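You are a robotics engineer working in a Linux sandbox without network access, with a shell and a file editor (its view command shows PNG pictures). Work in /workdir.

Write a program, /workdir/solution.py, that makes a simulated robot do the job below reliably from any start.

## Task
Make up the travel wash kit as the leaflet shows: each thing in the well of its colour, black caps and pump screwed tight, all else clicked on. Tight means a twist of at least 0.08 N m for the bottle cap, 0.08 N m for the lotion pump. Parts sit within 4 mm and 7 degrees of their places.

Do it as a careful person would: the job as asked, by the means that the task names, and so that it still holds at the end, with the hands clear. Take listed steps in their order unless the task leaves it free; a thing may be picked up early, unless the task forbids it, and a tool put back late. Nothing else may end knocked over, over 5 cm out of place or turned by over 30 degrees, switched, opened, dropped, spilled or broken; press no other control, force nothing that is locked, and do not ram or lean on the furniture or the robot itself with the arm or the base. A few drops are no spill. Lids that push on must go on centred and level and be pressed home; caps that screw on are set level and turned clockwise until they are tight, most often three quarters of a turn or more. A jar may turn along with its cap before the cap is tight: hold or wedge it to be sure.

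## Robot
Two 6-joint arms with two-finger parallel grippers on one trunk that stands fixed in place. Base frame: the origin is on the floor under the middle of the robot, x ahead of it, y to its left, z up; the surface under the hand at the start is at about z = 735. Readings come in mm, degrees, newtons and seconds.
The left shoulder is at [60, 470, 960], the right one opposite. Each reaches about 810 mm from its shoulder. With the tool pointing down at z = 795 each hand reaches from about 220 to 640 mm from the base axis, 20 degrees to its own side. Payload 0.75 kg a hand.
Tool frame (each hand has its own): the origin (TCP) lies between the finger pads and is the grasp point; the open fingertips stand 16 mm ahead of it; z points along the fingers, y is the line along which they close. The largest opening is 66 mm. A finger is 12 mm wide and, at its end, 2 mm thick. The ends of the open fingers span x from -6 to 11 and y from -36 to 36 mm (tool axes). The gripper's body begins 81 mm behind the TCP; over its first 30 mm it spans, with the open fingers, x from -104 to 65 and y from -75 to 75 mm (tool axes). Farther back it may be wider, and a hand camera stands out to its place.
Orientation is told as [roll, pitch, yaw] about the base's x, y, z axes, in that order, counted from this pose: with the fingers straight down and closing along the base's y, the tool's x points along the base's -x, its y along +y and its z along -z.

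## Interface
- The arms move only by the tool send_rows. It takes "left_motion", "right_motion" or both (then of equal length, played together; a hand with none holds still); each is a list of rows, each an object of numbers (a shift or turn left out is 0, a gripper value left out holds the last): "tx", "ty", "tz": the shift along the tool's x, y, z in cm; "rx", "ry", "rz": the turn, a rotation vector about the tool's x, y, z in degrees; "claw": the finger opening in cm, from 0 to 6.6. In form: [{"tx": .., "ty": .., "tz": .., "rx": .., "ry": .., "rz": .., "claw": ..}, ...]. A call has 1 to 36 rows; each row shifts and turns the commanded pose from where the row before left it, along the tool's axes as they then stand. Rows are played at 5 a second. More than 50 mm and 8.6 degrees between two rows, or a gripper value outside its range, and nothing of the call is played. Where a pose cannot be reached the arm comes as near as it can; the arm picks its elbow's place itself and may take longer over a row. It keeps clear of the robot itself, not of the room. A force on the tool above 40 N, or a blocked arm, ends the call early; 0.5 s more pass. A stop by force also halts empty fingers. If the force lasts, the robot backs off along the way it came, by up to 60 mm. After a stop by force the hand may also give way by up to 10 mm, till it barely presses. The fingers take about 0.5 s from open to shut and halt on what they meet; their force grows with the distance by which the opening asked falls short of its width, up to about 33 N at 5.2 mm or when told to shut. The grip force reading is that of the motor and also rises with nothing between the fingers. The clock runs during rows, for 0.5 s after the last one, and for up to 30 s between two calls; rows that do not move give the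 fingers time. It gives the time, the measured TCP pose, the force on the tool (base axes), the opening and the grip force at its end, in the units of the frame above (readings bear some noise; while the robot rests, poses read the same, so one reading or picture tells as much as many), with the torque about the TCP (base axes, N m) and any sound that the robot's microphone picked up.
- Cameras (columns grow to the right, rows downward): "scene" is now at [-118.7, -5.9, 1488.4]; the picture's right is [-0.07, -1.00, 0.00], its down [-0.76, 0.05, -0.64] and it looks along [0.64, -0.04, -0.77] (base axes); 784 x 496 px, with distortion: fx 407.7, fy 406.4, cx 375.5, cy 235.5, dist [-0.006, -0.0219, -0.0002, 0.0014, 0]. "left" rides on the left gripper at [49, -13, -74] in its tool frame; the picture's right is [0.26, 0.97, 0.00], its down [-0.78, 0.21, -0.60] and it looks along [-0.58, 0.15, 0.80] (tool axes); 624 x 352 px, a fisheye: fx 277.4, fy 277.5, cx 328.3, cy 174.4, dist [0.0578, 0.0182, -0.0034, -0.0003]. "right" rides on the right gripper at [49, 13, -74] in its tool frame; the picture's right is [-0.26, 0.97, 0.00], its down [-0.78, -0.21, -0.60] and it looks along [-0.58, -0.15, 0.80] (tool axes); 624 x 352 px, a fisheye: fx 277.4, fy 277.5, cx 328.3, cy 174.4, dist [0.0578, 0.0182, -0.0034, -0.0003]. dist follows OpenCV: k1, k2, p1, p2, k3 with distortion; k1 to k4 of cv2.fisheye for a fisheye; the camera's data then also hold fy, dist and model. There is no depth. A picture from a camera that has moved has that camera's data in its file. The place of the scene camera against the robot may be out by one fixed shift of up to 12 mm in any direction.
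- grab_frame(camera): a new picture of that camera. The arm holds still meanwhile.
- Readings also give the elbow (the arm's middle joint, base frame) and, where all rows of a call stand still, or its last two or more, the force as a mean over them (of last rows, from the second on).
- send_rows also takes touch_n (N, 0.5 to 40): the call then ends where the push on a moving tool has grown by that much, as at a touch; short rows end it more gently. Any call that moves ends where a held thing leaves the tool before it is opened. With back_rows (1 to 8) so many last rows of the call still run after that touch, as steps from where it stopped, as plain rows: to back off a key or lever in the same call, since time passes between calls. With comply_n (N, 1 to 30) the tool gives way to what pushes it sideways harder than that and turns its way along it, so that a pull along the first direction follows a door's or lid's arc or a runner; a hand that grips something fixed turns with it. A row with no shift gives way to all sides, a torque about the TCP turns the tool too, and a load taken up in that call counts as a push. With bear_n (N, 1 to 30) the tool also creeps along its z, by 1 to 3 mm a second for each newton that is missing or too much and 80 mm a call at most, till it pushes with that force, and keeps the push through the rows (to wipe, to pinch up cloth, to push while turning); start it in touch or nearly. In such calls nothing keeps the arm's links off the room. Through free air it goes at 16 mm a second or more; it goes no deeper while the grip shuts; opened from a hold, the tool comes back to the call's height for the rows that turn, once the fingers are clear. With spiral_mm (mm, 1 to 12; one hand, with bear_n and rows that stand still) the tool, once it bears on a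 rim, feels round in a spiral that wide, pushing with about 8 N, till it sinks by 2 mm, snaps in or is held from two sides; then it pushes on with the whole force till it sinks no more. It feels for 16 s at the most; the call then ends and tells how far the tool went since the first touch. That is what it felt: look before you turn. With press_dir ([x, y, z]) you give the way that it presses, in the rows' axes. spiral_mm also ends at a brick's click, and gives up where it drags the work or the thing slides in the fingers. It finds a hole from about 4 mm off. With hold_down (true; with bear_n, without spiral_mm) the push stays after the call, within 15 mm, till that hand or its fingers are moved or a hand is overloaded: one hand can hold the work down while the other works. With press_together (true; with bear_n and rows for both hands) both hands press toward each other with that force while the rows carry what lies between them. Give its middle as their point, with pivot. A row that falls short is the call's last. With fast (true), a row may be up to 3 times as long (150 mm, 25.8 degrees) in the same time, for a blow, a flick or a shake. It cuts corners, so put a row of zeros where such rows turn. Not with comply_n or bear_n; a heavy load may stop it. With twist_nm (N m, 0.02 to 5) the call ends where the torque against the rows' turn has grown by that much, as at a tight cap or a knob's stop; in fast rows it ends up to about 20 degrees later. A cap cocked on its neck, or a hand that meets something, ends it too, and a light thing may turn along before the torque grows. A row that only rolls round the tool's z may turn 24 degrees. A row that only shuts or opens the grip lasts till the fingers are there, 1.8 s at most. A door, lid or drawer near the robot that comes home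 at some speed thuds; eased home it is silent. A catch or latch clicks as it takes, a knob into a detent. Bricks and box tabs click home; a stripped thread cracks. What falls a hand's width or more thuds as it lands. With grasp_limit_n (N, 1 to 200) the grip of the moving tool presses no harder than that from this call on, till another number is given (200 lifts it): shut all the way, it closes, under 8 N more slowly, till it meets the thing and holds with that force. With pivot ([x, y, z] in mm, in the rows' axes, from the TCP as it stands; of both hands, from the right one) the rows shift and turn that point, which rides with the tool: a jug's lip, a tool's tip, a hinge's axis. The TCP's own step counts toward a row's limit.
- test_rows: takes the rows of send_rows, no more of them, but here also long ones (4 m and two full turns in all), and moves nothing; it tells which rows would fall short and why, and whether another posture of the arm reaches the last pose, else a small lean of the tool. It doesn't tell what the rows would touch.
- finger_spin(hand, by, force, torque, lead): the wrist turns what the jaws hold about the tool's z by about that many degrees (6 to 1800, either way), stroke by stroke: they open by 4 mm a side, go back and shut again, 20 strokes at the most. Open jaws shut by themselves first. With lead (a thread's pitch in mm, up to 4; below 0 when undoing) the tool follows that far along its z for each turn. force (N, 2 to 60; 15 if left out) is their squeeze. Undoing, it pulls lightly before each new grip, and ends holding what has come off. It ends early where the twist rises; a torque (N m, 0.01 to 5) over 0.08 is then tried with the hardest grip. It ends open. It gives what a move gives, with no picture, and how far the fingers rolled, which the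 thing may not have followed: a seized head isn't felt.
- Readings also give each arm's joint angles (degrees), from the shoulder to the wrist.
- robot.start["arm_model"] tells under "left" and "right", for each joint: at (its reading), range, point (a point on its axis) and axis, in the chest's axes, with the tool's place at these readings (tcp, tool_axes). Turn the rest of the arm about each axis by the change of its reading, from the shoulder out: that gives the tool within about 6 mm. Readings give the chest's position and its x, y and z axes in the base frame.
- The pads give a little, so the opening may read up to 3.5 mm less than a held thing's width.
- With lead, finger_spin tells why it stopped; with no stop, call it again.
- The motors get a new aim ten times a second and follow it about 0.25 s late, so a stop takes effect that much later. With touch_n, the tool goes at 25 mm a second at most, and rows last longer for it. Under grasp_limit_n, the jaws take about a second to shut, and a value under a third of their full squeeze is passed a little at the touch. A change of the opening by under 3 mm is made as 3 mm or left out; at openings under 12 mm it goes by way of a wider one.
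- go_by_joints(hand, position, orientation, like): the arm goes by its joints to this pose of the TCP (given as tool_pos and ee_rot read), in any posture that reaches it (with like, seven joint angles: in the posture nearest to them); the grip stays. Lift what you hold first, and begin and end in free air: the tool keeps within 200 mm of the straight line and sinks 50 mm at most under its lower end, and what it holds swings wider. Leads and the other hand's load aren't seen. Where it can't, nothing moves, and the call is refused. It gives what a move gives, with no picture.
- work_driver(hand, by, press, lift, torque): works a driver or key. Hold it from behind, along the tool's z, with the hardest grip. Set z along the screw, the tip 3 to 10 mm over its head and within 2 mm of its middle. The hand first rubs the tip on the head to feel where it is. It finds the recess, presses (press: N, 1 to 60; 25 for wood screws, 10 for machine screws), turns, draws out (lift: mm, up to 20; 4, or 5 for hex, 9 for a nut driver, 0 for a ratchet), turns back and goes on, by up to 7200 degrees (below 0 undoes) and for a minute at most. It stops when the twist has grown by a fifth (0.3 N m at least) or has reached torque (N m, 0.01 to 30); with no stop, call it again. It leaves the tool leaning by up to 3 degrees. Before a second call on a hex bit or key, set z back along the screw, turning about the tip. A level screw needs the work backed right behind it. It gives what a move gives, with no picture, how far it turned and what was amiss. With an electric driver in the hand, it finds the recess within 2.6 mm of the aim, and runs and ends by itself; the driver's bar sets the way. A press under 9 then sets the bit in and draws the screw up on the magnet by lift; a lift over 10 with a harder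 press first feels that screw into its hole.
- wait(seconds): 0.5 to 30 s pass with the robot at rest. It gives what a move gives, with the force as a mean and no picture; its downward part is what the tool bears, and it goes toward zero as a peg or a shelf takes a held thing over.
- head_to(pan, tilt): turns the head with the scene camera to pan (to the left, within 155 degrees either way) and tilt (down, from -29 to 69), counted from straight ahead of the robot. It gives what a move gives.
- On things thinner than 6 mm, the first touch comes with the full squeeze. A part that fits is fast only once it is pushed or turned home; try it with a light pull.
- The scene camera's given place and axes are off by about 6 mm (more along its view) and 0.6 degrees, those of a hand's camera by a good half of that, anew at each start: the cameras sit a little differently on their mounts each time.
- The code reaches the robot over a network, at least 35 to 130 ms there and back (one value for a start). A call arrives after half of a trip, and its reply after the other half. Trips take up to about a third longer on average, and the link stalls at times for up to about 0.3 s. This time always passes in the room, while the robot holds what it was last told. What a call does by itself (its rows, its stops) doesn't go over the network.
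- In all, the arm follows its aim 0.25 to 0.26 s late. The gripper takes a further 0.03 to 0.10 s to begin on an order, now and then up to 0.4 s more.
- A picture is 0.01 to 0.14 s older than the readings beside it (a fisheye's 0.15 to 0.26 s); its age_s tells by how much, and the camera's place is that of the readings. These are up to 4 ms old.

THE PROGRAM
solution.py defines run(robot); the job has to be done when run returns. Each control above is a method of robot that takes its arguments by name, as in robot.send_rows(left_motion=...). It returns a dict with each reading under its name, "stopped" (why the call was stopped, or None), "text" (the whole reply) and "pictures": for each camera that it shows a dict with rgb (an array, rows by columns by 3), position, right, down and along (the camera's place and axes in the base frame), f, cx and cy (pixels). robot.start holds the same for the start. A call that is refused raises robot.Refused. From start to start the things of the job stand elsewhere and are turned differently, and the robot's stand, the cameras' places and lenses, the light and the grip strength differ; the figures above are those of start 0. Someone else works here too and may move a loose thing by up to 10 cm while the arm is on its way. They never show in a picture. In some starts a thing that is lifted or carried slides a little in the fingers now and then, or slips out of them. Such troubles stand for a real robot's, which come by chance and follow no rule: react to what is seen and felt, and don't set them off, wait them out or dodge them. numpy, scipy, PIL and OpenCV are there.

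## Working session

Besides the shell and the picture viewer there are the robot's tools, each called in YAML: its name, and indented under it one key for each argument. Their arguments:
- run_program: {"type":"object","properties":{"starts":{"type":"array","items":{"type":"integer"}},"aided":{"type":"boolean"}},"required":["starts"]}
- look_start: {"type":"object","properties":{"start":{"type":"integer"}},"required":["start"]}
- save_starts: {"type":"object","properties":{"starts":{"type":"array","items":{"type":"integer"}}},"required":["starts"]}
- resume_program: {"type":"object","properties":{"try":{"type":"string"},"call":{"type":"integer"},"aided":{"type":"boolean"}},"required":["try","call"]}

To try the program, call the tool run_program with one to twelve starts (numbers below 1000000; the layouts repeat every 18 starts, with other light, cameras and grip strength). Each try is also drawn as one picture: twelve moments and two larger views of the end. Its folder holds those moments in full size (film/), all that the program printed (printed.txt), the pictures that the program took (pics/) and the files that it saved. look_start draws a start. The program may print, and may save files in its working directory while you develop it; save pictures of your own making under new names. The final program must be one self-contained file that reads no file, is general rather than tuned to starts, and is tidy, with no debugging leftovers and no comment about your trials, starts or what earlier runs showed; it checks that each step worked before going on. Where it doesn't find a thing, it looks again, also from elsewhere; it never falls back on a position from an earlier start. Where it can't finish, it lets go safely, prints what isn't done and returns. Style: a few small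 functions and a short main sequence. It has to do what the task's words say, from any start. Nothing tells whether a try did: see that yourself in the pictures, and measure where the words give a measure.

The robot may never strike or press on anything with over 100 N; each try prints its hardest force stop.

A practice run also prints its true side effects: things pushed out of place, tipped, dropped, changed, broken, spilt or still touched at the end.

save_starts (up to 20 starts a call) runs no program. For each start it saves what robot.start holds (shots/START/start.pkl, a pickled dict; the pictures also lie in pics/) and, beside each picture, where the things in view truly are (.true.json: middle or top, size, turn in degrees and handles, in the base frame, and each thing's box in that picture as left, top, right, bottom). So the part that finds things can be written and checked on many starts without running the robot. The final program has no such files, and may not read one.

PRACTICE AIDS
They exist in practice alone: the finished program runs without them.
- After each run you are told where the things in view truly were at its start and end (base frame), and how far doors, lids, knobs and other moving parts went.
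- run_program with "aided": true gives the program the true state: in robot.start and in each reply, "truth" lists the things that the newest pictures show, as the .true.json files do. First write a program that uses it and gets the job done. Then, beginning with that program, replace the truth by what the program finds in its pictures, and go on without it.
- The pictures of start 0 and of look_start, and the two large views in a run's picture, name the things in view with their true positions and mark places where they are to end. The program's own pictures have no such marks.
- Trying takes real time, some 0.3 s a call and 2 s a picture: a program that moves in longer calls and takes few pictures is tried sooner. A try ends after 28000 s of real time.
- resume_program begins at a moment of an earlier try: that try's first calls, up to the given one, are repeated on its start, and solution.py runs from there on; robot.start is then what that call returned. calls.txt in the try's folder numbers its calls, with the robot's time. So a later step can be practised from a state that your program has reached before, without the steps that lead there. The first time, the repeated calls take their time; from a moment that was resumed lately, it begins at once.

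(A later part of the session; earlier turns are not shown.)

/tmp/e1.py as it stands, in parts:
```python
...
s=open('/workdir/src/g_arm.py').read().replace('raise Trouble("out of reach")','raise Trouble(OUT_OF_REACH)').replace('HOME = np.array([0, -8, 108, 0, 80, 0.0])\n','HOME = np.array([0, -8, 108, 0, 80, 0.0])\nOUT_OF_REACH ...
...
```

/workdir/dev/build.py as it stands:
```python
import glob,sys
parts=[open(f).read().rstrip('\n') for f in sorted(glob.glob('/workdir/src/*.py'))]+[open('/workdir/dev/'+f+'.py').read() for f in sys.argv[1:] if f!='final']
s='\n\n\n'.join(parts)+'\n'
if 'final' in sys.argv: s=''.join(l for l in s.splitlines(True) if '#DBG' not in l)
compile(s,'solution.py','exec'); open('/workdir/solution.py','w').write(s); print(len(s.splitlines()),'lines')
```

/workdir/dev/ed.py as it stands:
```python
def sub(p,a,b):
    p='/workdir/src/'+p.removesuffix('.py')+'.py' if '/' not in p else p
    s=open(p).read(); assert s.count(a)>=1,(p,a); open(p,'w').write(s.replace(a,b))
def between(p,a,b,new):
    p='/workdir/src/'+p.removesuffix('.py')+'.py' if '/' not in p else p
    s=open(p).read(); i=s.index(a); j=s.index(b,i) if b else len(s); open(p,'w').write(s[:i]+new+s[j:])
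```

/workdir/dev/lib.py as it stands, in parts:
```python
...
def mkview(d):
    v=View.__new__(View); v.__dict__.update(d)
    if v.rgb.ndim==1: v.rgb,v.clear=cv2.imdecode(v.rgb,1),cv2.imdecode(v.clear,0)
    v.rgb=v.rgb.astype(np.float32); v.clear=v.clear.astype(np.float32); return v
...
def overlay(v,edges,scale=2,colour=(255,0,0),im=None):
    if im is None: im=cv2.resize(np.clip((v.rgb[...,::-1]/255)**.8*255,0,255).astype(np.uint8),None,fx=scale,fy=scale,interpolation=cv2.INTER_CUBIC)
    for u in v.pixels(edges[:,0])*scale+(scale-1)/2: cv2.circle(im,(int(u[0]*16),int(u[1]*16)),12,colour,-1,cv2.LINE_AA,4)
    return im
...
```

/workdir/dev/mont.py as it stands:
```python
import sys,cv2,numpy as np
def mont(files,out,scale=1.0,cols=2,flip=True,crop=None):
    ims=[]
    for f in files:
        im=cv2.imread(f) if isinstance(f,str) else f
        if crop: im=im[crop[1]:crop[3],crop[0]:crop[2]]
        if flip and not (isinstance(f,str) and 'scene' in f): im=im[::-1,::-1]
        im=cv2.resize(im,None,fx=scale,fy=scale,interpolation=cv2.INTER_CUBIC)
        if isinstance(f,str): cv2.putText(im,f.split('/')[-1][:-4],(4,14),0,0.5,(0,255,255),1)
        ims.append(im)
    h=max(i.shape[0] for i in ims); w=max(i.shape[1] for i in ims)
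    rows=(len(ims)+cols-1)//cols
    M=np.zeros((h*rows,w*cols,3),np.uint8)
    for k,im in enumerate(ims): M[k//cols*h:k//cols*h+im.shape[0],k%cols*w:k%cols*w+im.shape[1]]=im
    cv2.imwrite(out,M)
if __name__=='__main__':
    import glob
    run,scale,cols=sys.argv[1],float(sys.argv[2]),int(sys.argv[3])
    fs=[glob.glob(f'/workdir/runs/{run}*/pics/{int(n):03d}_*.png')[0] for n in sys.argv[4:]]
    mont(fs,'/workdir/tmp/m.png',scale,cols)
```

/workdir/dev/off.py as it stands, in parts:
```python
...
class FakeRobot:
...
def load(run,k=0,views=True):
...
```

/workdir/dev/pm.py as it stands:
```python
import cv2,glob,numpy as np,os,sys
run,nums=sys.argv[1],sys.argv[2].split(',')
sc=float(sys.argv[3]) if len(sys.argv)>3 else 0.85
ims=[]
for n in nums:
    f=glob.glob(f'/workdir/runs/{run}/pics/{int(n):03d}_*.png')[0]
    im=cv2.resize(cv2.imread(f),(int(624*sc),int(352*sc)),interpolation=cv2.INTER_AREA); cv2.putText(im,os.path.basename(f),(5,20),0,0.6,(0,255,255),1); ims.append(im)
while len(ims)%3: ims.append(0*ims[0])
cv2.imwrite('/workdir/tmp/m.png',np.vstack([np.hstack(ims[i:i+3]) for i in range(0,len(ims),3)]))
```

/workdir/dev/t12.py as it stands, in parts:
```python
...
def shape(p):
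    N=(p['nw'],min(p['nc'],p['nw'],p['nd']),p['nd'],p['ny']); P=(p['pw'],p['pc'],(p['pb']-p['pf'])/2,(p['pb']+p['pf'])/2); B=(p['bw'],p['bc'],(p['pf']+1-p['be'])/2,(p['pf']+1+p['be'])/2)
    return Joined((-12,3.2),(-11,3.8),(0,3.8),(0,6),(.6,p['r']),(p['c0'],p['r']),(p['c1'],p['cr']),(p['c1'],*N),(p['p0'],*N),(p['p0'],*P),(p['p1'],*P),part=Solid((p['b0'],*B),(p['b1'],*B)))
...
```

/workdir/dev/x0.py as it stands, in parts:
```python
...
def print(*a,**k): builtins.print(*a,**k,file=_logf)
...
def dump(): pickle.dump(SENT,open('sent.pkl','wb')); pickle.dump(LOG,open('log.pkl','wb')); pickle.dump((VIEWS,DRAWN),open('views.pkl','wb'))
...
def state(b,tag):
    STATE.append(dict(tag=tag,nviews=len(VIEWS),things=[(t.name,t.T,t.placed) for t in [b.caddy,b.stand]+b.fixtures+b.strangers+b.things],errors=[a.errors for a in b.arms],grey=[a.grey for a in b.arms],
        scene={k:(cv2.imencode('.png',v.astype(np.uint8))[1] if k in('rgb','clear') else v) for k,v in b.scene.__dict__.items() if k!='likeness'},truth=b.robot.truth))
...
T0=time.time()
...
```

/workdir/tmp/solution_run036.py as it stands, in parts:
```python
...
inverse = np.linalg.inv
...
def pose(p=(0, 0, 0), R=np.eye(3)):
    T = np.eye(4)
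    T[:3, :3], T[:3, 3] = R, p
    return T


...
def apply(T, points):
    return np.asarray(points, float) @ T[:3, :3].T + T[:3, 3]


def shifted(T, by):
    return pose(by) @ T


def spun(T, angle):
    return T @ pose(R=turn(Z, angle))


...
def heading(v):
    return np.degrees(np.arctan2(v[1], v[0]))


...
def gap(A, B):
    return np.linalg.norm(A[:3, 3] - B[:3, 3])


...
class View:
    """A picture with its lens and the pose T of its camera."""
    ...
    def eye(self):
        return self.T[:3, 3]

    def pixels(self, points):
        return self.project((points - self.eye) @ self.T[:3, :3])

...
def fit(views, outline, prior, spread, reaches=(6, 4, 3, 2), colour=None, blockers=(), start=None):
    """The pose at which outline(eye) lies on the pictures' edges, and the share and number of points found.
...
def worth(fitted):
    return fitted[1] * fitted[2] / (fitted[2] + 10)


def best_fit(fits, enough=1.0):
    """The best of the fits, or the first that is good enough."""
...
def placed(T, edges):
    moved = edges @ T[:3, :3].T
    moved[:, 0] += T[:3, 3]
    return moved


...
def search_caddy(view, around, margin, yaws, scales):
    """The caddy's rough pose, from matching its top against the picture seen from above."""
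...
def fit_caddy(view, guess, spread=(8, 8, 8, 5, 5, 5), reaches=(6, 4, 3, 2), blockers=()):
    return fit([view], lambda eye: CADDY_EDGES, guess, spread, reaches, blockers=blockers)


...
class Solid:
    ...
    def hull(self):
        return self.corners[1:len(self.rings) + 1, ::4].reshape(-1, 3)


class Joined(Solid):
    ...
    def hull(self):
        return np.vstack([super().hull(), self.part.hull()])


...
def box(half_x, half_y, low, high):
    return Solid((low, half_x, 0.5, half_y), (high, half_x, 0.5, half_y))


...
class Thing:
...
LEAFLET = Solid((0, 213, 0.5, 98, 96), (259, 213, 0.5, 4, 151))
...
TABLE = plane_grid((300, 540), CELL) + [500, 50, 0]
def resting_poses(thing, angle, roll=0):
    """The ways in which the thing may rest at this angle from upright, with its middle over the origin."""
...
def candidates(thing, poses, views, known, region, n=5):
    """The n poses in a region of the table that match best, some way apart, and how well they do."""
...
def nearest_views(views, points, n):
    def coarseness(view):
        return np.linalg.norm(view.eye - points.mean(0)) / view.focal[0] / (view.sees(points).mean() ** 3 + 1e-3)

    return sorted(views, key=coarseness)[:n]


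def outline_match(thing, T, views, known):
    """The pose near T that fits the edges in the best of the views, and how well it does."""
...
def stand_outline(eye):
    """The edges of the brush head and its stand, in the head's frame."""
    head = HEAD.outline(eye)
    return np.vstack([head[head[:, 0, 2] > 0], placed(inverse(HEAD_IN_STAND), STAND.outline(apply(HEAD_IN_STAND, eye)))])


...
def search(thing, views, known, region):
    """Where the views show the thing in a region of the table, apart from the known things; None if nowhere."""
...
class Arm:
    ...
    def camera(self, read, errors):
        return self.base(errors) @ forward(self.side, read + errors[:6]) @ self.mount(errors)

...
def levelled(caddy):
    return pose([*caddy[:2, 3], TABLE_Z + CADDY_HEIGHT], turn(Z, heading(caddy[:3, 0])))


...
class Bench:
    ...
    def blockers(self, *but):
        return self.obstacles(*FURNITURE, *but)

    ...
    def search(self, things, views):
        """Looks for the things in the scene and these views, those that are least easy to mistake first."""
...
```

```bash
cd /workdir && for f in runs/03[1-7]*/log.txt; do awk '/=====/{exit} {print}' $f | grep -H --label=${f:5:12} -E "search (conditioner bottle|lip balm|shampoo bottle)"; done | sed 's/  */ /g' | awk '{split($5,a,"@"); split($6,b,"@"); if (a[1]-b[1]<0.12) print}'
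mkdir -p tmp/su; cat > dev/u1.py <<'E'
from off import *
import os
for run in sorted(glob.glob('/workdir/runs/03[0-7]_*/state.pkl')):
    name=run.split('/')[-2]
    if os.path.exists(f'/workdir/tmp/su/{name}.pkl'): continue
    try: b=load(name,'set up',views=False)
    except Exception as e: print(name,e); continue
    st=[s for s in b.P['states'] if s['tag']=='set up'][0]
    V,_=pickle.load(open(b.run+'/views.pkl','rb')); V=V[st['nviews']-6:st['nviews']]
    for v in V:
        a=b.arms[v['side']=='right']; v['T']=a.camera(v['read'],a.errors); v['grey']=a.grey
    pickle.dump(dict(V=V,st=st,start={**b.P['start']}),open(f'/workdir/tmp/su/{name}.pkl','wb'))
E
cd dev && time python3 u1.py; ls ../tmp/su | wc -l; du -sh ../tmp/su
cat > su.py <<'E'
from off import *
def load_su(name):
    P=pickle.load(open(glob.glob(f'/workdir/tmp/su/{name}.pkl')[0],'rb')); st=P['st']
    b=Bench(FakeRobot(P['start']))
    b.fixtures=[Thing('leaflet',LEAFLET),Thing('leaflet',LEAFLET),Thing('wall',box(100,2000,0,2000))]
    for t,(n,T,p) in zip([b.caddy,b.stand]+b.fixtures+b.strangers+b.things,st['things']): t.T,t.placed=T,p
    b.scene=mkview(st['scene']); own,other=b.fixtures[:2]
    on_table, aside = TABLE[..., 0] > own.T[0, 3] - 335, other.T[1, 3] - TABLE[..., 1]
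    b.ours, b.theirs = on_table & (aside > 170), on_table & (aside < 350)
    b.views=[mkview(v) for v in P['V']]; b.truth=P['start'].get('truth',[])
    return b
NAMES=[f.split('/')[-1][:-4] for f in sorted(glob.glob('/workdir/tmp/su/*.pkl'))]
E
cat > u2.py <<'E'
from su import *
ims=[]
for name in sys.argv[1:]:
    b=load_su(name); h=b.things[15]; known=b.blockers(b.fixtures[-1],b.stand,h); views=[b.scene]+b.views
    for rough,match in candidates(h,resting_poses(h,0),views,known,b.ours):
        f=outline_match(h,rough,views,known); print(name,rough[:2,3],round(float(match),2),f[0][:3,3],round(heading(f[0][:3,0])),round(f[1],2),f[2])
    for v in nearest_views(views,apply(h.T,h.shape.hull()),3):
        im=overlay(v,placed(h.T,stand_outline(apply(inverse(h.T),v.eye))),scale=3); c=(v.pixels(apply(b.stand.T,45*Z))*3).astype(int)
        im=np.pad(im,((250,250),(250,250),(0,0))); ims.append(im[c[1]+70:c[1]+430,c[0]:c[0]+500])
cv2.imwrite('/workdir/tmp/m.png',np.vstack([np.hstack(ims[i:i+3]) for i in range(0,len(ims),3)]))
E
python3 u2.py 037_start163 037_start193 037_start170
```

```text
031_start100: search shampoo bottle 1.16@604,401t1 1.05@611,402t1 
031_start109: search conditioner bottle 1.01@350,55t1 0.98@351,52t1 
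032_start117: search lip balm 1.49@368,-188t0 1.38@368,-188t0 
032_start123: search conditioner bottle 1.14@404,88t1 1.02@405,88t0 
032_start127: search lip balm 1.36@338,-180t0 1.25@338,-180t0 
034_start129: search conditioner bottle 1.08@388,150t1 0.97@389,149t1 
034_start132: search conditioner bottle 1.26@595,332t0 1.17@596,332t0 
034_start134: search conditioner bottle 1.27@605,247t1 1.24@609,244t1 
034_start135: search lip balm 1.39@365,-187t1 1.31@367,-189t1 
034_start137: search shampoo bottle 1.15@511,160t1 1.04@511,161t1 
034_start139: search conditioner bottle 0.95@354,118t1 0.91@356,118t1 
035_start141: search conditioner bottle 1.04@403,87t1 0.95@405,87t1 
035_start142: search conditioner bottle 1.17@462,305t1 1.07@461,304t1 
035_start147: search conditioner bottle 1.18@390,151t1 1.13@390,151t0 
035_start152: search conditioner bottle 1.19@609,244t0 1.15@605,247t0 
037_start170: search conditioner bottle 1.14@608,245t0 1.07@611,245t0 
65
215M	../tmp/su
037_start163 [ 568. -350.] 0.33 [ 561.78 -349.63  788.32] -96 0.5 808
037_start163 [ 312. -386.] 0.24 [ 311.16 -382.13  786.93] -96 0.23 218
037_start163 [ 408. -178.] 0.24 [ 408.87 -179.82  789.61] -53 0.38 520
037_start163 [ 400. -154.] 0.21 [ 400.4  -156.09  786.77] -111 0.36 391
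037_start163 [380. 498.] 0.2 [377.72 493.64 787.94] -88 0.44 281
037_start193 [ 552. -366.] 0.37 [ 551.95 -364.49  782.85] -86 0.45 683
037_start193 [312. 426.] 0.24 [313.08 426.01 786.86] -79 0.42 422
037_start193 [ 528. -358.] 0.24 [ 535.   -358.83  788.59] -92 0.51 837
037_start193 [ 432. -422.] 0.24 [ 432.   -419.91  787.86] -84 0.27 267
037_start193 [ 456. -430.] 0.19 [ 454.94 -430.5   786.11] -87 0.26 303
037_start170 [ 552. -358.] 0.37 [ 550.96 -357.81  782.89] -86 0.47 705
037_start170 [ 436. -426.] 0.23 [ 434.05 -424.69  788.97] -102 0.24 242
037_start170 [ 528. -350.] 0.21 [ 531.66 -351.19  788.4 ] -99 0.45 674
037_start170 [ 412. -418.] 0.19 [ 413.98 -417.83  784.2 ] -56 0.29 241
037_start170 [ 552. -430.] 0.18 [ 552.3  -433.61  786.07] -79 0.23 338
real	0m3.192s
user	0m1.760s
sys	0m1.285s
```

View /workdir/tmp/m.png

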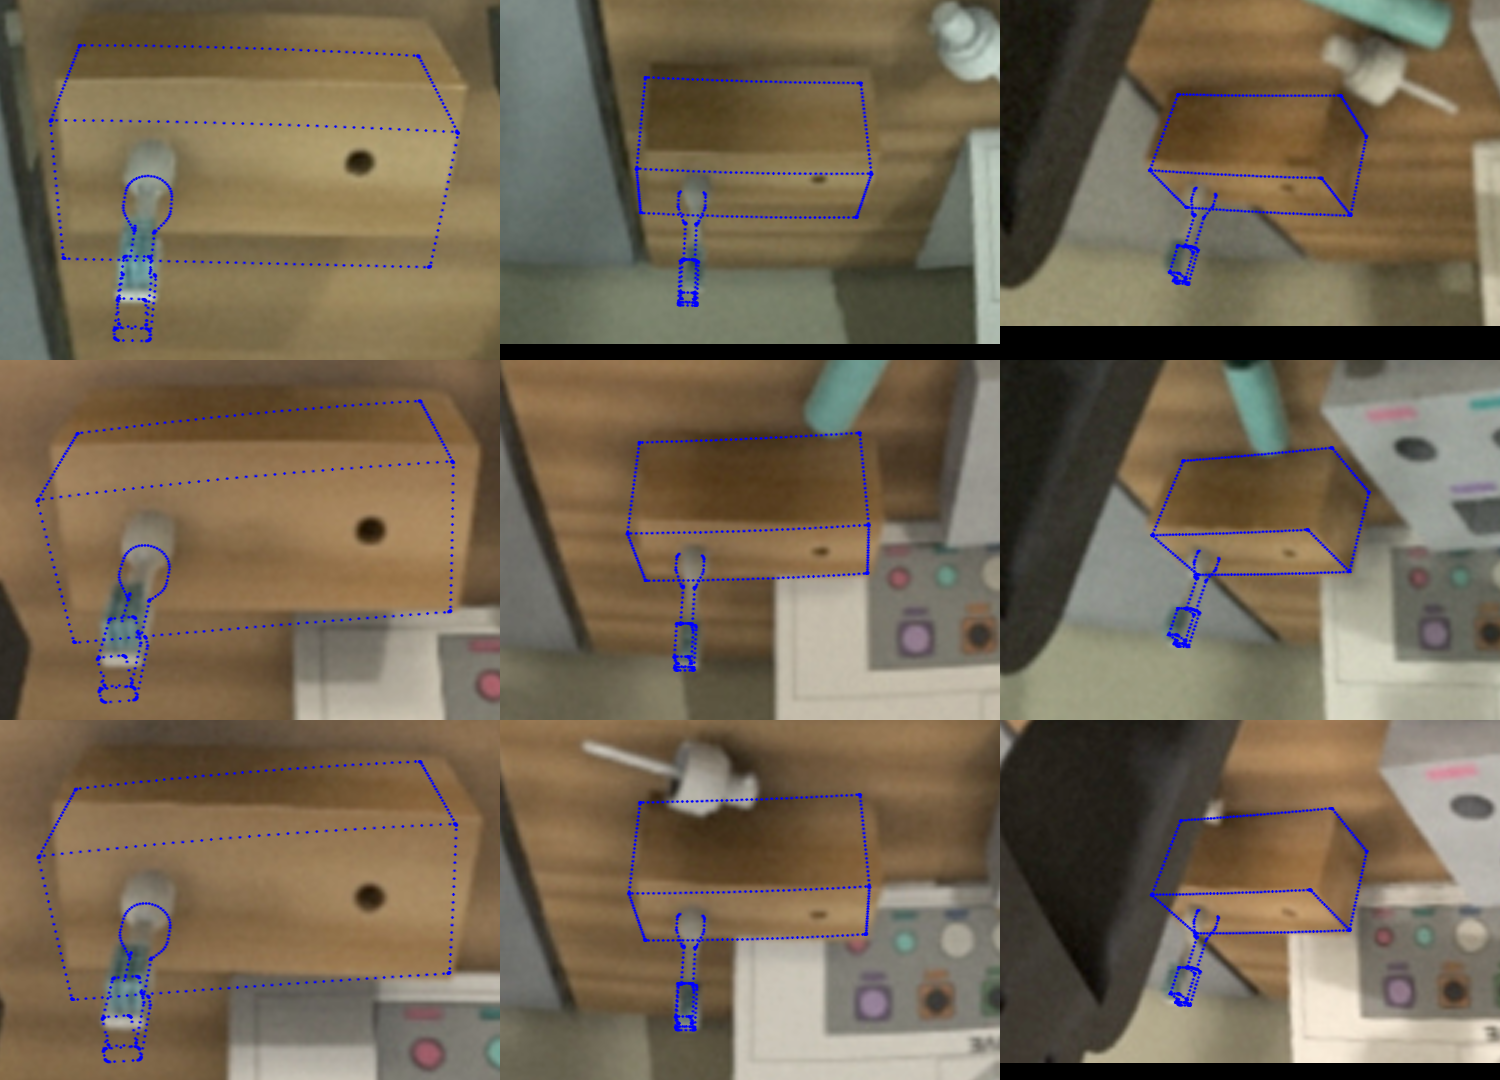

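```bash
cd /workdir/dev && cat > u3.py <<'E'
from su import *
def vA(T,views,known):
    return best_fit(fit(views, stand_outline, spun(T, yaw), (8, 8, 1, 0, 0, 6), (12, 8, 5, 3, 2), blockers=known) for yaw in range(-126, -53, 12))
def vB(T,views,known):
    return best_fit(fit(views, stand_outline, spun(shifted(T,x*X), yaw), (4, 4, 1, 0, 0, 4), (8, 5, 3, 2), blockers=known) for yaw in range(-120, -59, 12) for x in (0,-9,9))
for name in NAMES:
    if int(name.split('start')[1])%18 not in (1,8,9,13) or NAMES.index(name)%2!=int(sys.argv[1]): continue
    b=load_su(name); h=b.things[15]; known=b.blockers(b.fixtures[-1],b.stand,h); views=[b.scene]+b.views
    C=list(candidates(h,resting_poses(h,0),views,known,b.ours)); out=name
    for V in (vA,vB):
        t=time.time(); R=[]
        for rough,match in C:
            f=V(rough,nearest_views(views,apply(rough,h.shape.hull()),3),known); R.append((match+worth(f),worth(f),f[0]))
        R.sort(key=lambda r:-r[0]); other=[r[0] for r in R if gap(r[2],R[0][2])>8]
        out+=f' | {R[0][0]:.2f} w{R[0][1]:.2f} {R[0][2][0,3]:.0f},{R[0][2][1,3]:.0f} y{heading(R[0][2][:3,0]):.0f} next {max(other,default=0):.2f} {time.time()-t:.0f}s'
    print(out,flush=True)
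E
export OMP_NUM_THREADS=1 OPENBLAS_NUM_THREADS=1; (timeout 570 python3 u3.py 0 > ../tmp/u0.txt & timeout 570 python3 u3.py 1 > ../tmp/u1.txt; wait); cat ../tmp/u0.txt ../tmp/u1.txt
```

```text
031_start98 | 1.09 w0.61 542,-355 y-93 next 0.67 4s | 1.15 w0.67 540,-355 y-91 next 0.72 8s
032_start117 | 1.03 w0.64 505,-332 y-92 next 0.65 4s | 1.09 w0.70 504,-331 y-94 next 0.70 8s
034_start134 | 1.09 w0.69 541,-355 y-91 next 0.63 4s | 1.13 w0.73 540,-355 y-90 next 0.63 8s
037_start163 | 1.00 w0.68 557,-347 y-91 next 0.64 4s | 1.00 w0.67 557,-347 y-91 next 0.64 8s
037_start171 | 1.15 w0.68 505,-331 y-90 next 0.65 4s | 1.16 w0.70 505,-331 y-90 next 0.65 8s
037_start181 | 1.07 w0.71 560,-347 y-91 next 0.68 4s | 1.07 w0.71 560,-347 y-92 next 0.70 8s
037_start199 | 1.07 w0.68 559,-346 y-90 next 0.62 4s | 1.07 w0.68 560,-347 y-90 next 0.67 9s
030_start81 | 1.08 w0.72 505,-332 y-90 next 0.52 4s | 1.06 w0.70 504,-332 y-91 next 0.54 7s
030_start91 | 1.04 w0.64 559,-347 y-90 next 0.64 4s | 1.04 w0.64 559,-347 y-92 next 0.66 8s
031_start103 | 0.95 w0.55 545,-362 y-90 next 0.62 4s | 1.05 w0.66 538,-360 y-89 next 0.63 8s
031_start109 | 1.07 w0.69 560,-347 y-90 next 0.72 4s | 1.07 w0.69 560,-347 y-90 next 0.74 8s
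031_start99 | 1.19 w0.76 505,-332 y-93 next 0.53 4s | 1.19 w0.76 505,-332 y-92 next 0.54 7s
032_start121 | 1.21 w0.74 539,-361 y-89 next 0.57 4s | 1.21 w0.74 539,-361 y-89 next 0.56 7s
032_start127 | 0.97 w0.61 559,-347 y-91 next 0.61 4s | 1.00 w0.64 559,-347 y-92 next 0.64 8s
033_start99 | 1.13 w0.69 505,-332 y-90 next 0.53 4s | 1.18 w0.73 504,-332 y-92 next 0.56 8s
034_start135 | 1.12 w0.73 505,-332 y-92 next 0.46 4s | 1.14 w0.75 504,-331 y-93 next 0.49 8s
034_start139 | 0.91 w0.68 539,-360 y-89 next 0.65 4s | 1.05 w0.68 539,-360 y-91 next 0.65 8s
035_start145 | 1.04 w0.72 558,-348 y-92 next 0.73 4s | 1.04 w0.72 558,-348 y-92 next 0.71 8s
035_start152 | 1.03 w0.67 542,-356 y-90 next 0.64 4s | 1.09 w0.73 539,-355 y-91 next 0.66 8s
035_start157 | 1.15 w0.76 539,-361 y-90 next 0.65 4s | 1.15 w0.76 539,-361 y-90 next 0.66 8s
037_start170 | 1.03 w0.66 542,-356 y-90 next 0.48 4s | 1.11 w0.73 539,-355 y-91 next 0.50 8s
037_start175 | 1.21 w0.76 540,-361 y-89 next 0.71 4s | 1.21 w0.76 540,-361 y-89 next 0.71 8s
037_start193 | 1.05 w0.68 541,-361 y-90 next 0.69 4s | 1.07 w0.70 540,-361 y-91 next 0.66 8s
```

```bash
cd /workdir && python3 - <<'E'
import sys; sys.path.insert(0,'dev')
from ed import sub
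sub('f_tsearch','''        return best_fit(fit(views, stand_outline, spun(T, yaw), (4, 4, 1, 0, 0, 4), (5, 3, 2), blockers=known)
                        for yaw in range(-126, -53, 8))
''','''        starts = [spun(shifted(T, x * X), yaw) for x in (0, -9, 9) for yaw in range(-120, -59, 12)]
        return best_fit(fit(views, stand_outline, start, (4, 4, 1, 0, 0, 4), (8, 5, 3, 2), blockers=known)
                        for start in starts)
''')
sub('f_things','pushed=(0, 15), sure_at=0.75)','pushed=(0, 15), sure_at=0.8)')
E
cat > dev/cm.py <<'E'
# caddy track from the scene pictures of a run
from lib import *
import os
for run in sorted(glob.glob(f'/workdir/runs/{sys.argv[1]}')):
    fs=sorted(glob.glob(run+'/pics/*_scene.png'),key=lambda f:int(os.path.basename(f).split('_')[0]))[1:]
    T=None; out=run[-12:]; last=None
    for f in fs:
        p=json.load(open(f[:-4]+'.json')); p['rgb']=cv2.imread(f)[...,::-1]
        p.setdefault('f',p.get('fx')); v=View(p)
        G=search_caddy(v,levelled(spun(pose(480*X),-90)) if T is None else levelled(T),200 if T is None else 50,range(-8,9,2),(1,))
        T,share,n=fit_caddy(v,G,(8,8,.1,.1,.1,3),(4,3,2,2))
        if last is not None and gap(T,last)>4: out+=f' {os.path.basename(f)[:-10]}:{(T-last)[:2,3].round()}'
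        last=T
    print(out, '|', len(fs))
E
cd dev; python3 cm.py '036_*'; ls ../runs/036_start162/pics | grep scene.png | sort -n | tr '\n' ' '
```

```text
036_start158 1566:[50.  0.] | 26
036_start159 1827:[48. -1.] 1874:[ 6. -1.] 2059:[ 54. -33.] | 26
036_start160 1411:[49.  5.] 1592:[ 49. -36.] 1599:[-49.  36.] 1620:[ 50. -34.] 1627:[-48.  35.] | 25
036_start161 1502:[50.  7.] 1548:[ 9. -9.] 1634:[-6. -1.] 1648:[1. 6.] | 25
036_start162 245:[-21.  22.] 926:[-8.  2.] 1443:[50. -1.] 1660:[-5.  1.] | 25
036_start163 1477:[51. -2.] 1499:[7. 1.] 1620:[ 51. -19.] 1633:[-8. -1.] | 24
036_start164 1464:[48. -1.] 1507:[52. 32.] 1555:[-51. -31.] 1684:[4. 1.] | 25
036_start165 1405:[46. -1.] 1450:[13. -0.] 1551:[-6. -3.] 1558:[1. 5.] 1565:[-1. -4.] 1572:[6. 0.] 1579:[-6.  4.] | 25
036_start166 1526:[52.  8.] 1604:[ 8. -2.] 1730:[-6.  0.] 1772:[-4.  2.] | 25
036_start167 1367:[53.  8.] 1412:[ 6. -1.] 1504:[-6. -3.] 1532:[ 0. -4.] | 25
036_start168 1412:[47. -2.] 1488:[10.  3.] 1624:[-6.  6.] 1638:[-0. -6.] | 26
036_start169 1547:[50.  1.] | 25
000_scene.png 008_scene.png 139_scene.png 245_scene.png 328_scene.png 381_scene.png 440_scene.png 498_scene.png 737_scene.png 926_scene.png 1103_scene.png 1152_scene.png 1194_scene.png 1235_scene.png 1282_scene.png 1327_scene.png 1401_scene.png 1443_scene.png 1570_scene.png 1660_scene.png 1667_scene.png 1674_scene.png 1681_scene.png 1688_scene.png 1695_scene.png 1702_scene.png 
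```

```bash
cd /workdir && L=$(ls runs/036_start162/pics | grep png | awk -F_ '$1>139 && $1<245 {print $1}' | sort -n | tr '\n' ','); echo $L; python3 dev/pm.py 036_start162 $(echo ${L%,} | tr ',' '\n' | tail -12 | tr '\n' ',' | sed 's/,$//') 0.8
```

```text
143,146,150,153,158,162,165,180,186,195,199,208,213,242,
```

View /workdir/tmp/m.png

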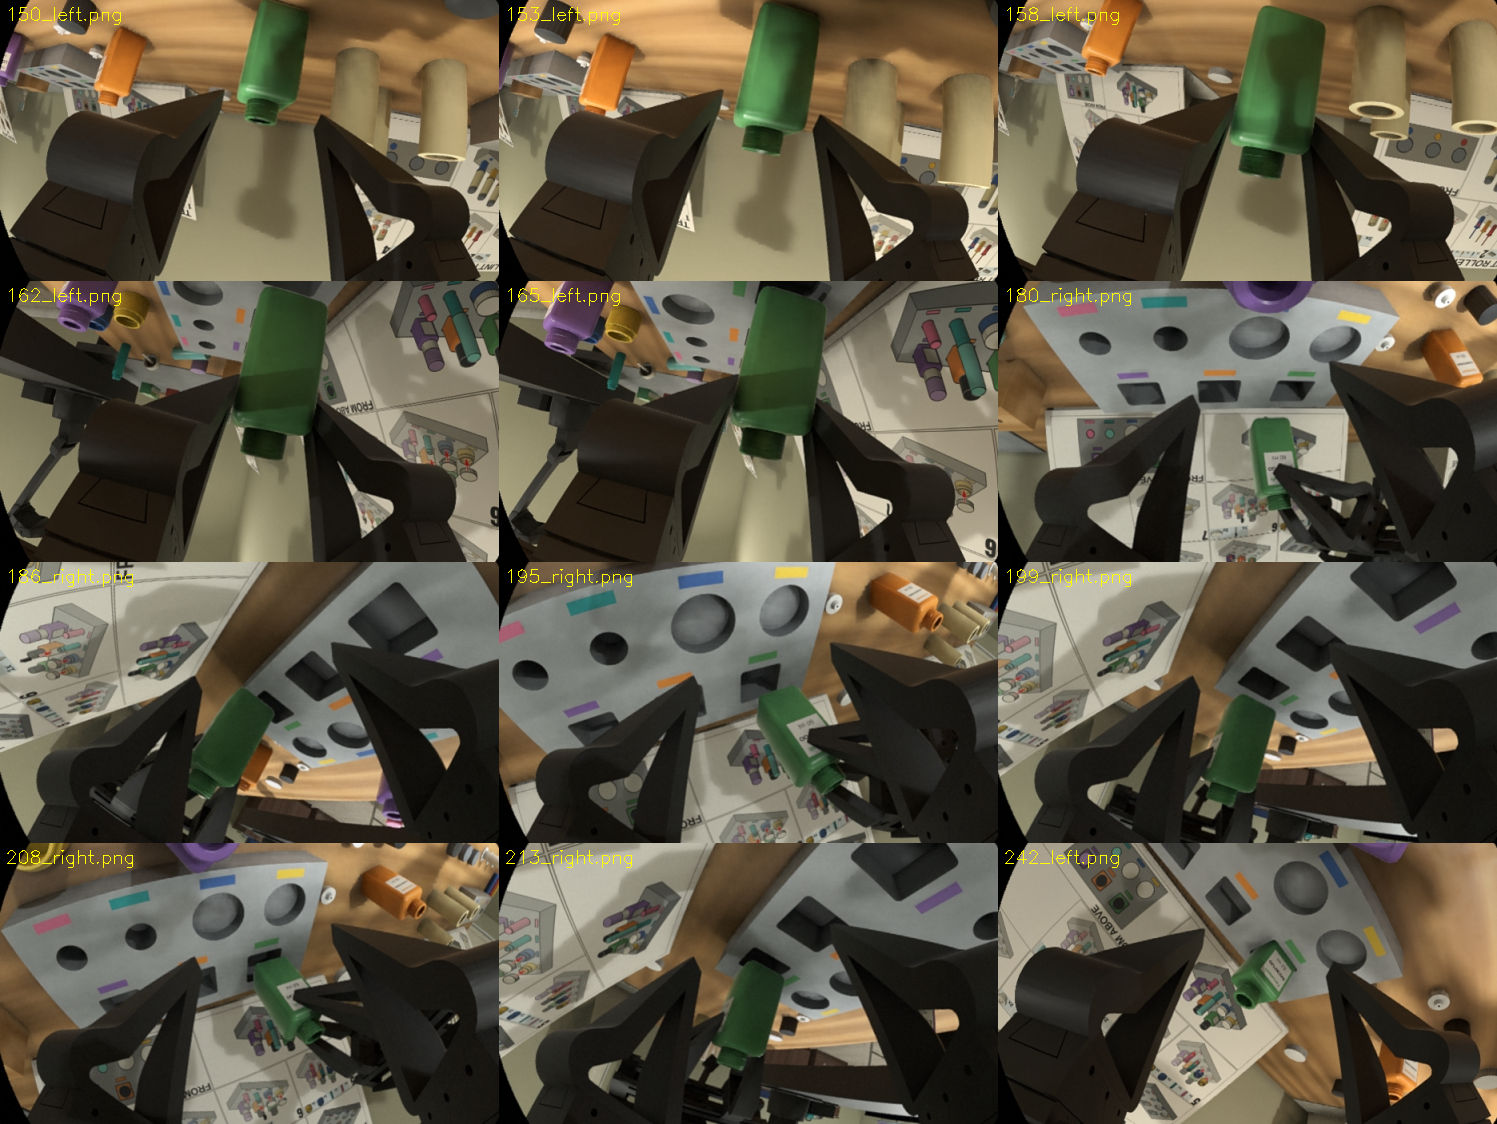

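```bash
cd /workdir/dev && cat > cm2.py <<'E'
from lib import *
import os
run=f'/workdir/runs/{sys.argv[1]}'; a,b=map(int,sys.argv[2:4])
for f in sorted(glob.glob(run+'/pics/*.png'),key=lambda f:int(os.path.basename(f).split('_')[0])):
    if not a<=int(os.path.basename(f).split('_')[0])<=b: continue
    p=json.load(open(f[:-4]+'.json')); p['rgb']=cv2.imread(f)[...,::-1]; p.setdefault('f',p.get('fx')); v=View(p)
    G=search_caddy(v,levelled(spun(pose([450,-60,0]),-90)),60,range(-12,13,2),(0.9,1,1.1))
    T,share,n=fit_caddy(v,G,(8,8,8,5,5,5),(12,8,6,4,3,2))
    if share>.5: print(os.path.basename(f),T[:3,3].round(),round(heading(T[:3,0])),round(share,2),n,v.eye.round())
E
python3 cm2.py 036_start162 8 246; awk '$1>=96 && $1<=190' ../runs/036_start162/calls.txt | awk '{printf "%s:%s%s ", $1,$2,substr($4,1,2)}'
```

```text
008_scene.png [464. -53. 770.] -88 0.94 444 [-116.    0. 1492.]
013_left.png [471. -59. 756.] -86 0.92 432 [352.  34. 995.]
019_left.png [447. -79. 763.] -88 0.85 401 [548. 106. 962.]
024_left.png [445. -73. 763.] -88 0.97 457 [595.  66. 960.]
029_left.png [461. -58. 748.] -86 1.0 470 [ 334.  -42. 1003.]
034_left.png [461. -53. 753.] -86 1.0 470 [ 337. -129.  992.]
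039_left.png [456. -68. 751.] -88 0.8 375 [331.  68. 974.]
044_left.png [478. -62. 762.] -85 1.0 470 [312.  72. 959.]
049_left.png [464. -63. 753.] -86 0.87 408 [402. -50. 980.]
054_left.png [450. -73. 759.] -87 0.94 440 [563.  55. 985.]
063_right.png [460. -78. 763.] -87 0.94 442 [ 341. -127.  996.]
069_right.png [469. -84. 767.] -89 0.91 430 [ 354.  -12. 1005.]
074_right.png [454. -76. 764.] -87 0.92 434 [ 546. -232.  957.]
079_right.png [457. -80. 766.] -87 0.8 378 [ 604. -142.  984.]
084_right.png [461. -79. 765.] -87 0.89 420 [ 339.  -52. 1010.]
089_right.png [466. -80. 764.] -88 0.73 342 [286. -42. 960.]
094_right.png [458. -77. 765.] -87 1.0 470 [ 586. -120. 1001.]
098_right.png [455. -71. 765.] -86 0.91 427 [ 535. -228.  964.]
103_right.png [465. -84. 768.] -88 0.99 465 [396.  64. 992.]
110_left.png [480. -63. 753.] -86 0.82 205 [436. 328. 991.]
119_left.png [477. -44. 752.] -86 0.62 290 [168.  83. 988.]
126_right.png [463. -76. 763.] -87 0.95 445 [168. -86. 987.]
135_right.png [451. -76. 765.] -87 1.0 261 [ 437. -331.  990.]
139_scene.png [464. -53. 771.] -88 0.95 445 [-116.    0. 1492.]
146_left.png [487. -74. 761.] -87 0.86 402 [259. 420. 859.]
150_left.png [486. -76. 762.] -87 0.8 378 [259. 372. 835.]
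158_left.png [481. -71. 763.] -87 0.91 429 [290. 360. 856.]
162_left.png [460. -79. 766.] -88 0.71 228 [477.  90. 868.]
165_left.png [461. -80. 766.] -88 0.71 260 [477.  88. 848.]
180_right.png [446. -56. 765.] -87 0.89 417 [318. -68. 868.]
186_right.png [437. -54. 764.] -86 0.66 282 [ 526. -149.  877.]
195_right.png [442. -52. 764.] -86 0.81 343 [350. -59. 881.]
199_right.png [438. -53. 766.] -85 0.66 253 [ 530. -131.  863.]
208_right.png [442. -52. 763.] -86 0.81 382 [330. -73. 898.]
213_right.png [438. -53. 766.] -85 0.61 233 [ 530. -131.  863.]
242_left.png [450. -32. 758.] -84 0.91 266 [347. -36. 896.]
245_scene.png [444. -31. 770.] -86 0.91 428 [-116.    0. 1492.]
96:188.4se 97:188.6gr 98:193.5se 99:194.4go 100:198.8se 101:199.7go 102:200.5se 103:200.6gr 104:203.4se 105:204.2go 106:205.0se 107:205.2gr 108:208.1se 109:209.0go 110:209.9se 111:210.0gr 112:231.2se 113:232.0go 114:232.1gr 115:235.5se 116:236.4go 117:237.2se 118:237.3gr 119:240.5se 120:241.3go 121:241.5gr 122:243.8se 123:245.1se 124:245.2gr 125:247.1se 126:248.3se 127:248.4gr 128:250.5se 129:251.7se 130:253.1se 131:256.4se 132:256.5gr 133:262.0se 134:262.9go 135:263.0gr 136:264.9se 137:266.1se 138:266.2gr 139:269.5se 140:270.5se 141:271.5se 142:272.6se 143:273.6se 144:274.8se 145:275.9se 146:277.1se 147:278.0se 148:280.5se 149:285.8se 150:286.6go 151:287.4se 152:287.6gr 153:296.0se 154:297.7se 155:298.5go 156:299.3se 157:299.5gr 158:307.0se 159:307.8go 160:310.1se 161:311.0go 162:316.4se 163:317.2go 164:318.1se 165:318.2gr 166:326.1se 167:326.9go 168:327.8se 169:327.9gr 170:335.2se 171:336.1go 172:338.6se 173:339.8se 174:344.9se 175:345.7go 176:346.6se 177:346.7gr 178:354.5se 179:355.3go 180:356.1se 181:356.3gr 182:363.6se 183:364.4go 184:365.5se 185:366.8se 186:367.8se 187:368.8se 188:369.9se 189:370.9se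 190:371.9se 
```

```bash
cd /workdir/dev && cat > u4.py <<'E'
from su import *
for name in NAMES[int(sys.argv[1])::2]:
    b=load_su(name); h=b.things[15]; known=b.blockers(b.fixtures[-1],b.stand,h); T0=h.T
    T=search(h,[b.scene]+b.views,known,b.ours); R=search.found; other=[r[0] for r in R if gap(r[1],R[0][1])>8]
    print(f'{R[0][0]:.2f}/{max(other,default=0):.2f}/d{gap(T,T0):.0f}/y{heading(T[:3,0]):.0f}',end=' ',flush=True)
E
export OMP_NUM_THREADS=1 OPENBLAS_NUM_THREADS=1; (timeout 570 python3 u4.py 0 > ../tmp/u0.txt & timeout 570 python3 u4.py 1 > ../tmp/u1.txt; wait); cat ../tmp/u0.txt ../tmp/u1.txt; cd ..; echo; python3 dev/build.py final && python3 dev/lint.py
```

```text
1.27/0.72/d2/y-92 1.12/0.56/d0/y-96 1.11/0.59/d1/y-90 1.24/0.61/d1/y-72 1.08/0.69/d1/y-89 1.22/0.67/d1/y-90 1.18/0.70/d2/y-70 1.21/0.78/d1/y-88 1.21/0.66/d1/y-94 1.13/0.65/d1/y-82 1.13/0.68/d1/y-86 1.15/0.72/d10/y-91 1.24/0.76/d2/y-93 1.09/0.70/d10/y-94 1.14/0.64/d3/y-93 1.24/0.79/d1/y-88 1.27/0.72/d1/y-89 1.30/0.78/d2/y-93 1.09/0.59/d0/y-96 1.13/0.51/d1/y-88 1.13/0.63/d10/y-90 1.18/0.77/d2/y-71 1.26/0.67/d1/y-88 1.36/0.65/d0/y-72 1.09/0.69/d1/y-89 1.22/0.48/d1/y-90 1.25/0.80/d0/y-93 1.03/0.58/d0/y-113 1.18/0.63/d0/y-88 1.00/0.64/d11/y-91 1.16/0.65/d4/y-90 1.07/0.70/d6/y-92 1.07/0.67/d7/y-90 1.24/0.67/d1/y-81 1.12/0.44/d4/y-114 1.06/0.54/d10/y-91 1.16/0.67/d0/y-93 1.09/0.71/d1/y-78 1.04/0.66/d6/y-92 1.13/0.50/d2/y-75 1.05/0.63/d14/y-89 1.07/0.74/d10/y-90 1.18/0.65/d1/y-96 1.24/0.75/d1/y-89 1.19/0.54/d10/y-92 1.12/0.67/d4/y-114 1.21/0.56/d6/y-89 1.00/0.64/d13/y-92 1.17/0.64/d1/y-114 1.18/0.56/d10/y-92 1.27/0.70/d1/y-81 1.10/0.62/d1/y-114 1.16/0.75/d1/y-90 1.14/0.49/d11/y-93 1.17/0.78/d2/y-80 1.05/0.65/d14/y-91 1.20/0.70/d0/y-93 1.15/0.70/d1/y-77 1.04/0.71/d3/y-92 1.27/0.68/d0/y-82 1.09/0.66/d11/y-91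 1.15/0.66/d0/y-90 1.11/0.50/d13/y-91 1.21/0.71/d3/y-89 1.07/0.66/d12/y-91 
2127 lines
unused globals []
attrs only stored set()
longest functions [(33, 'fit'), (27, 'find_edges'), (26, 'screw'), (23, 'kit'), (22, 'put_in'), (22, 'lower'), (22, 'free_path'), (22, 'assemble')]
lines >120: 18 >130: 0
```

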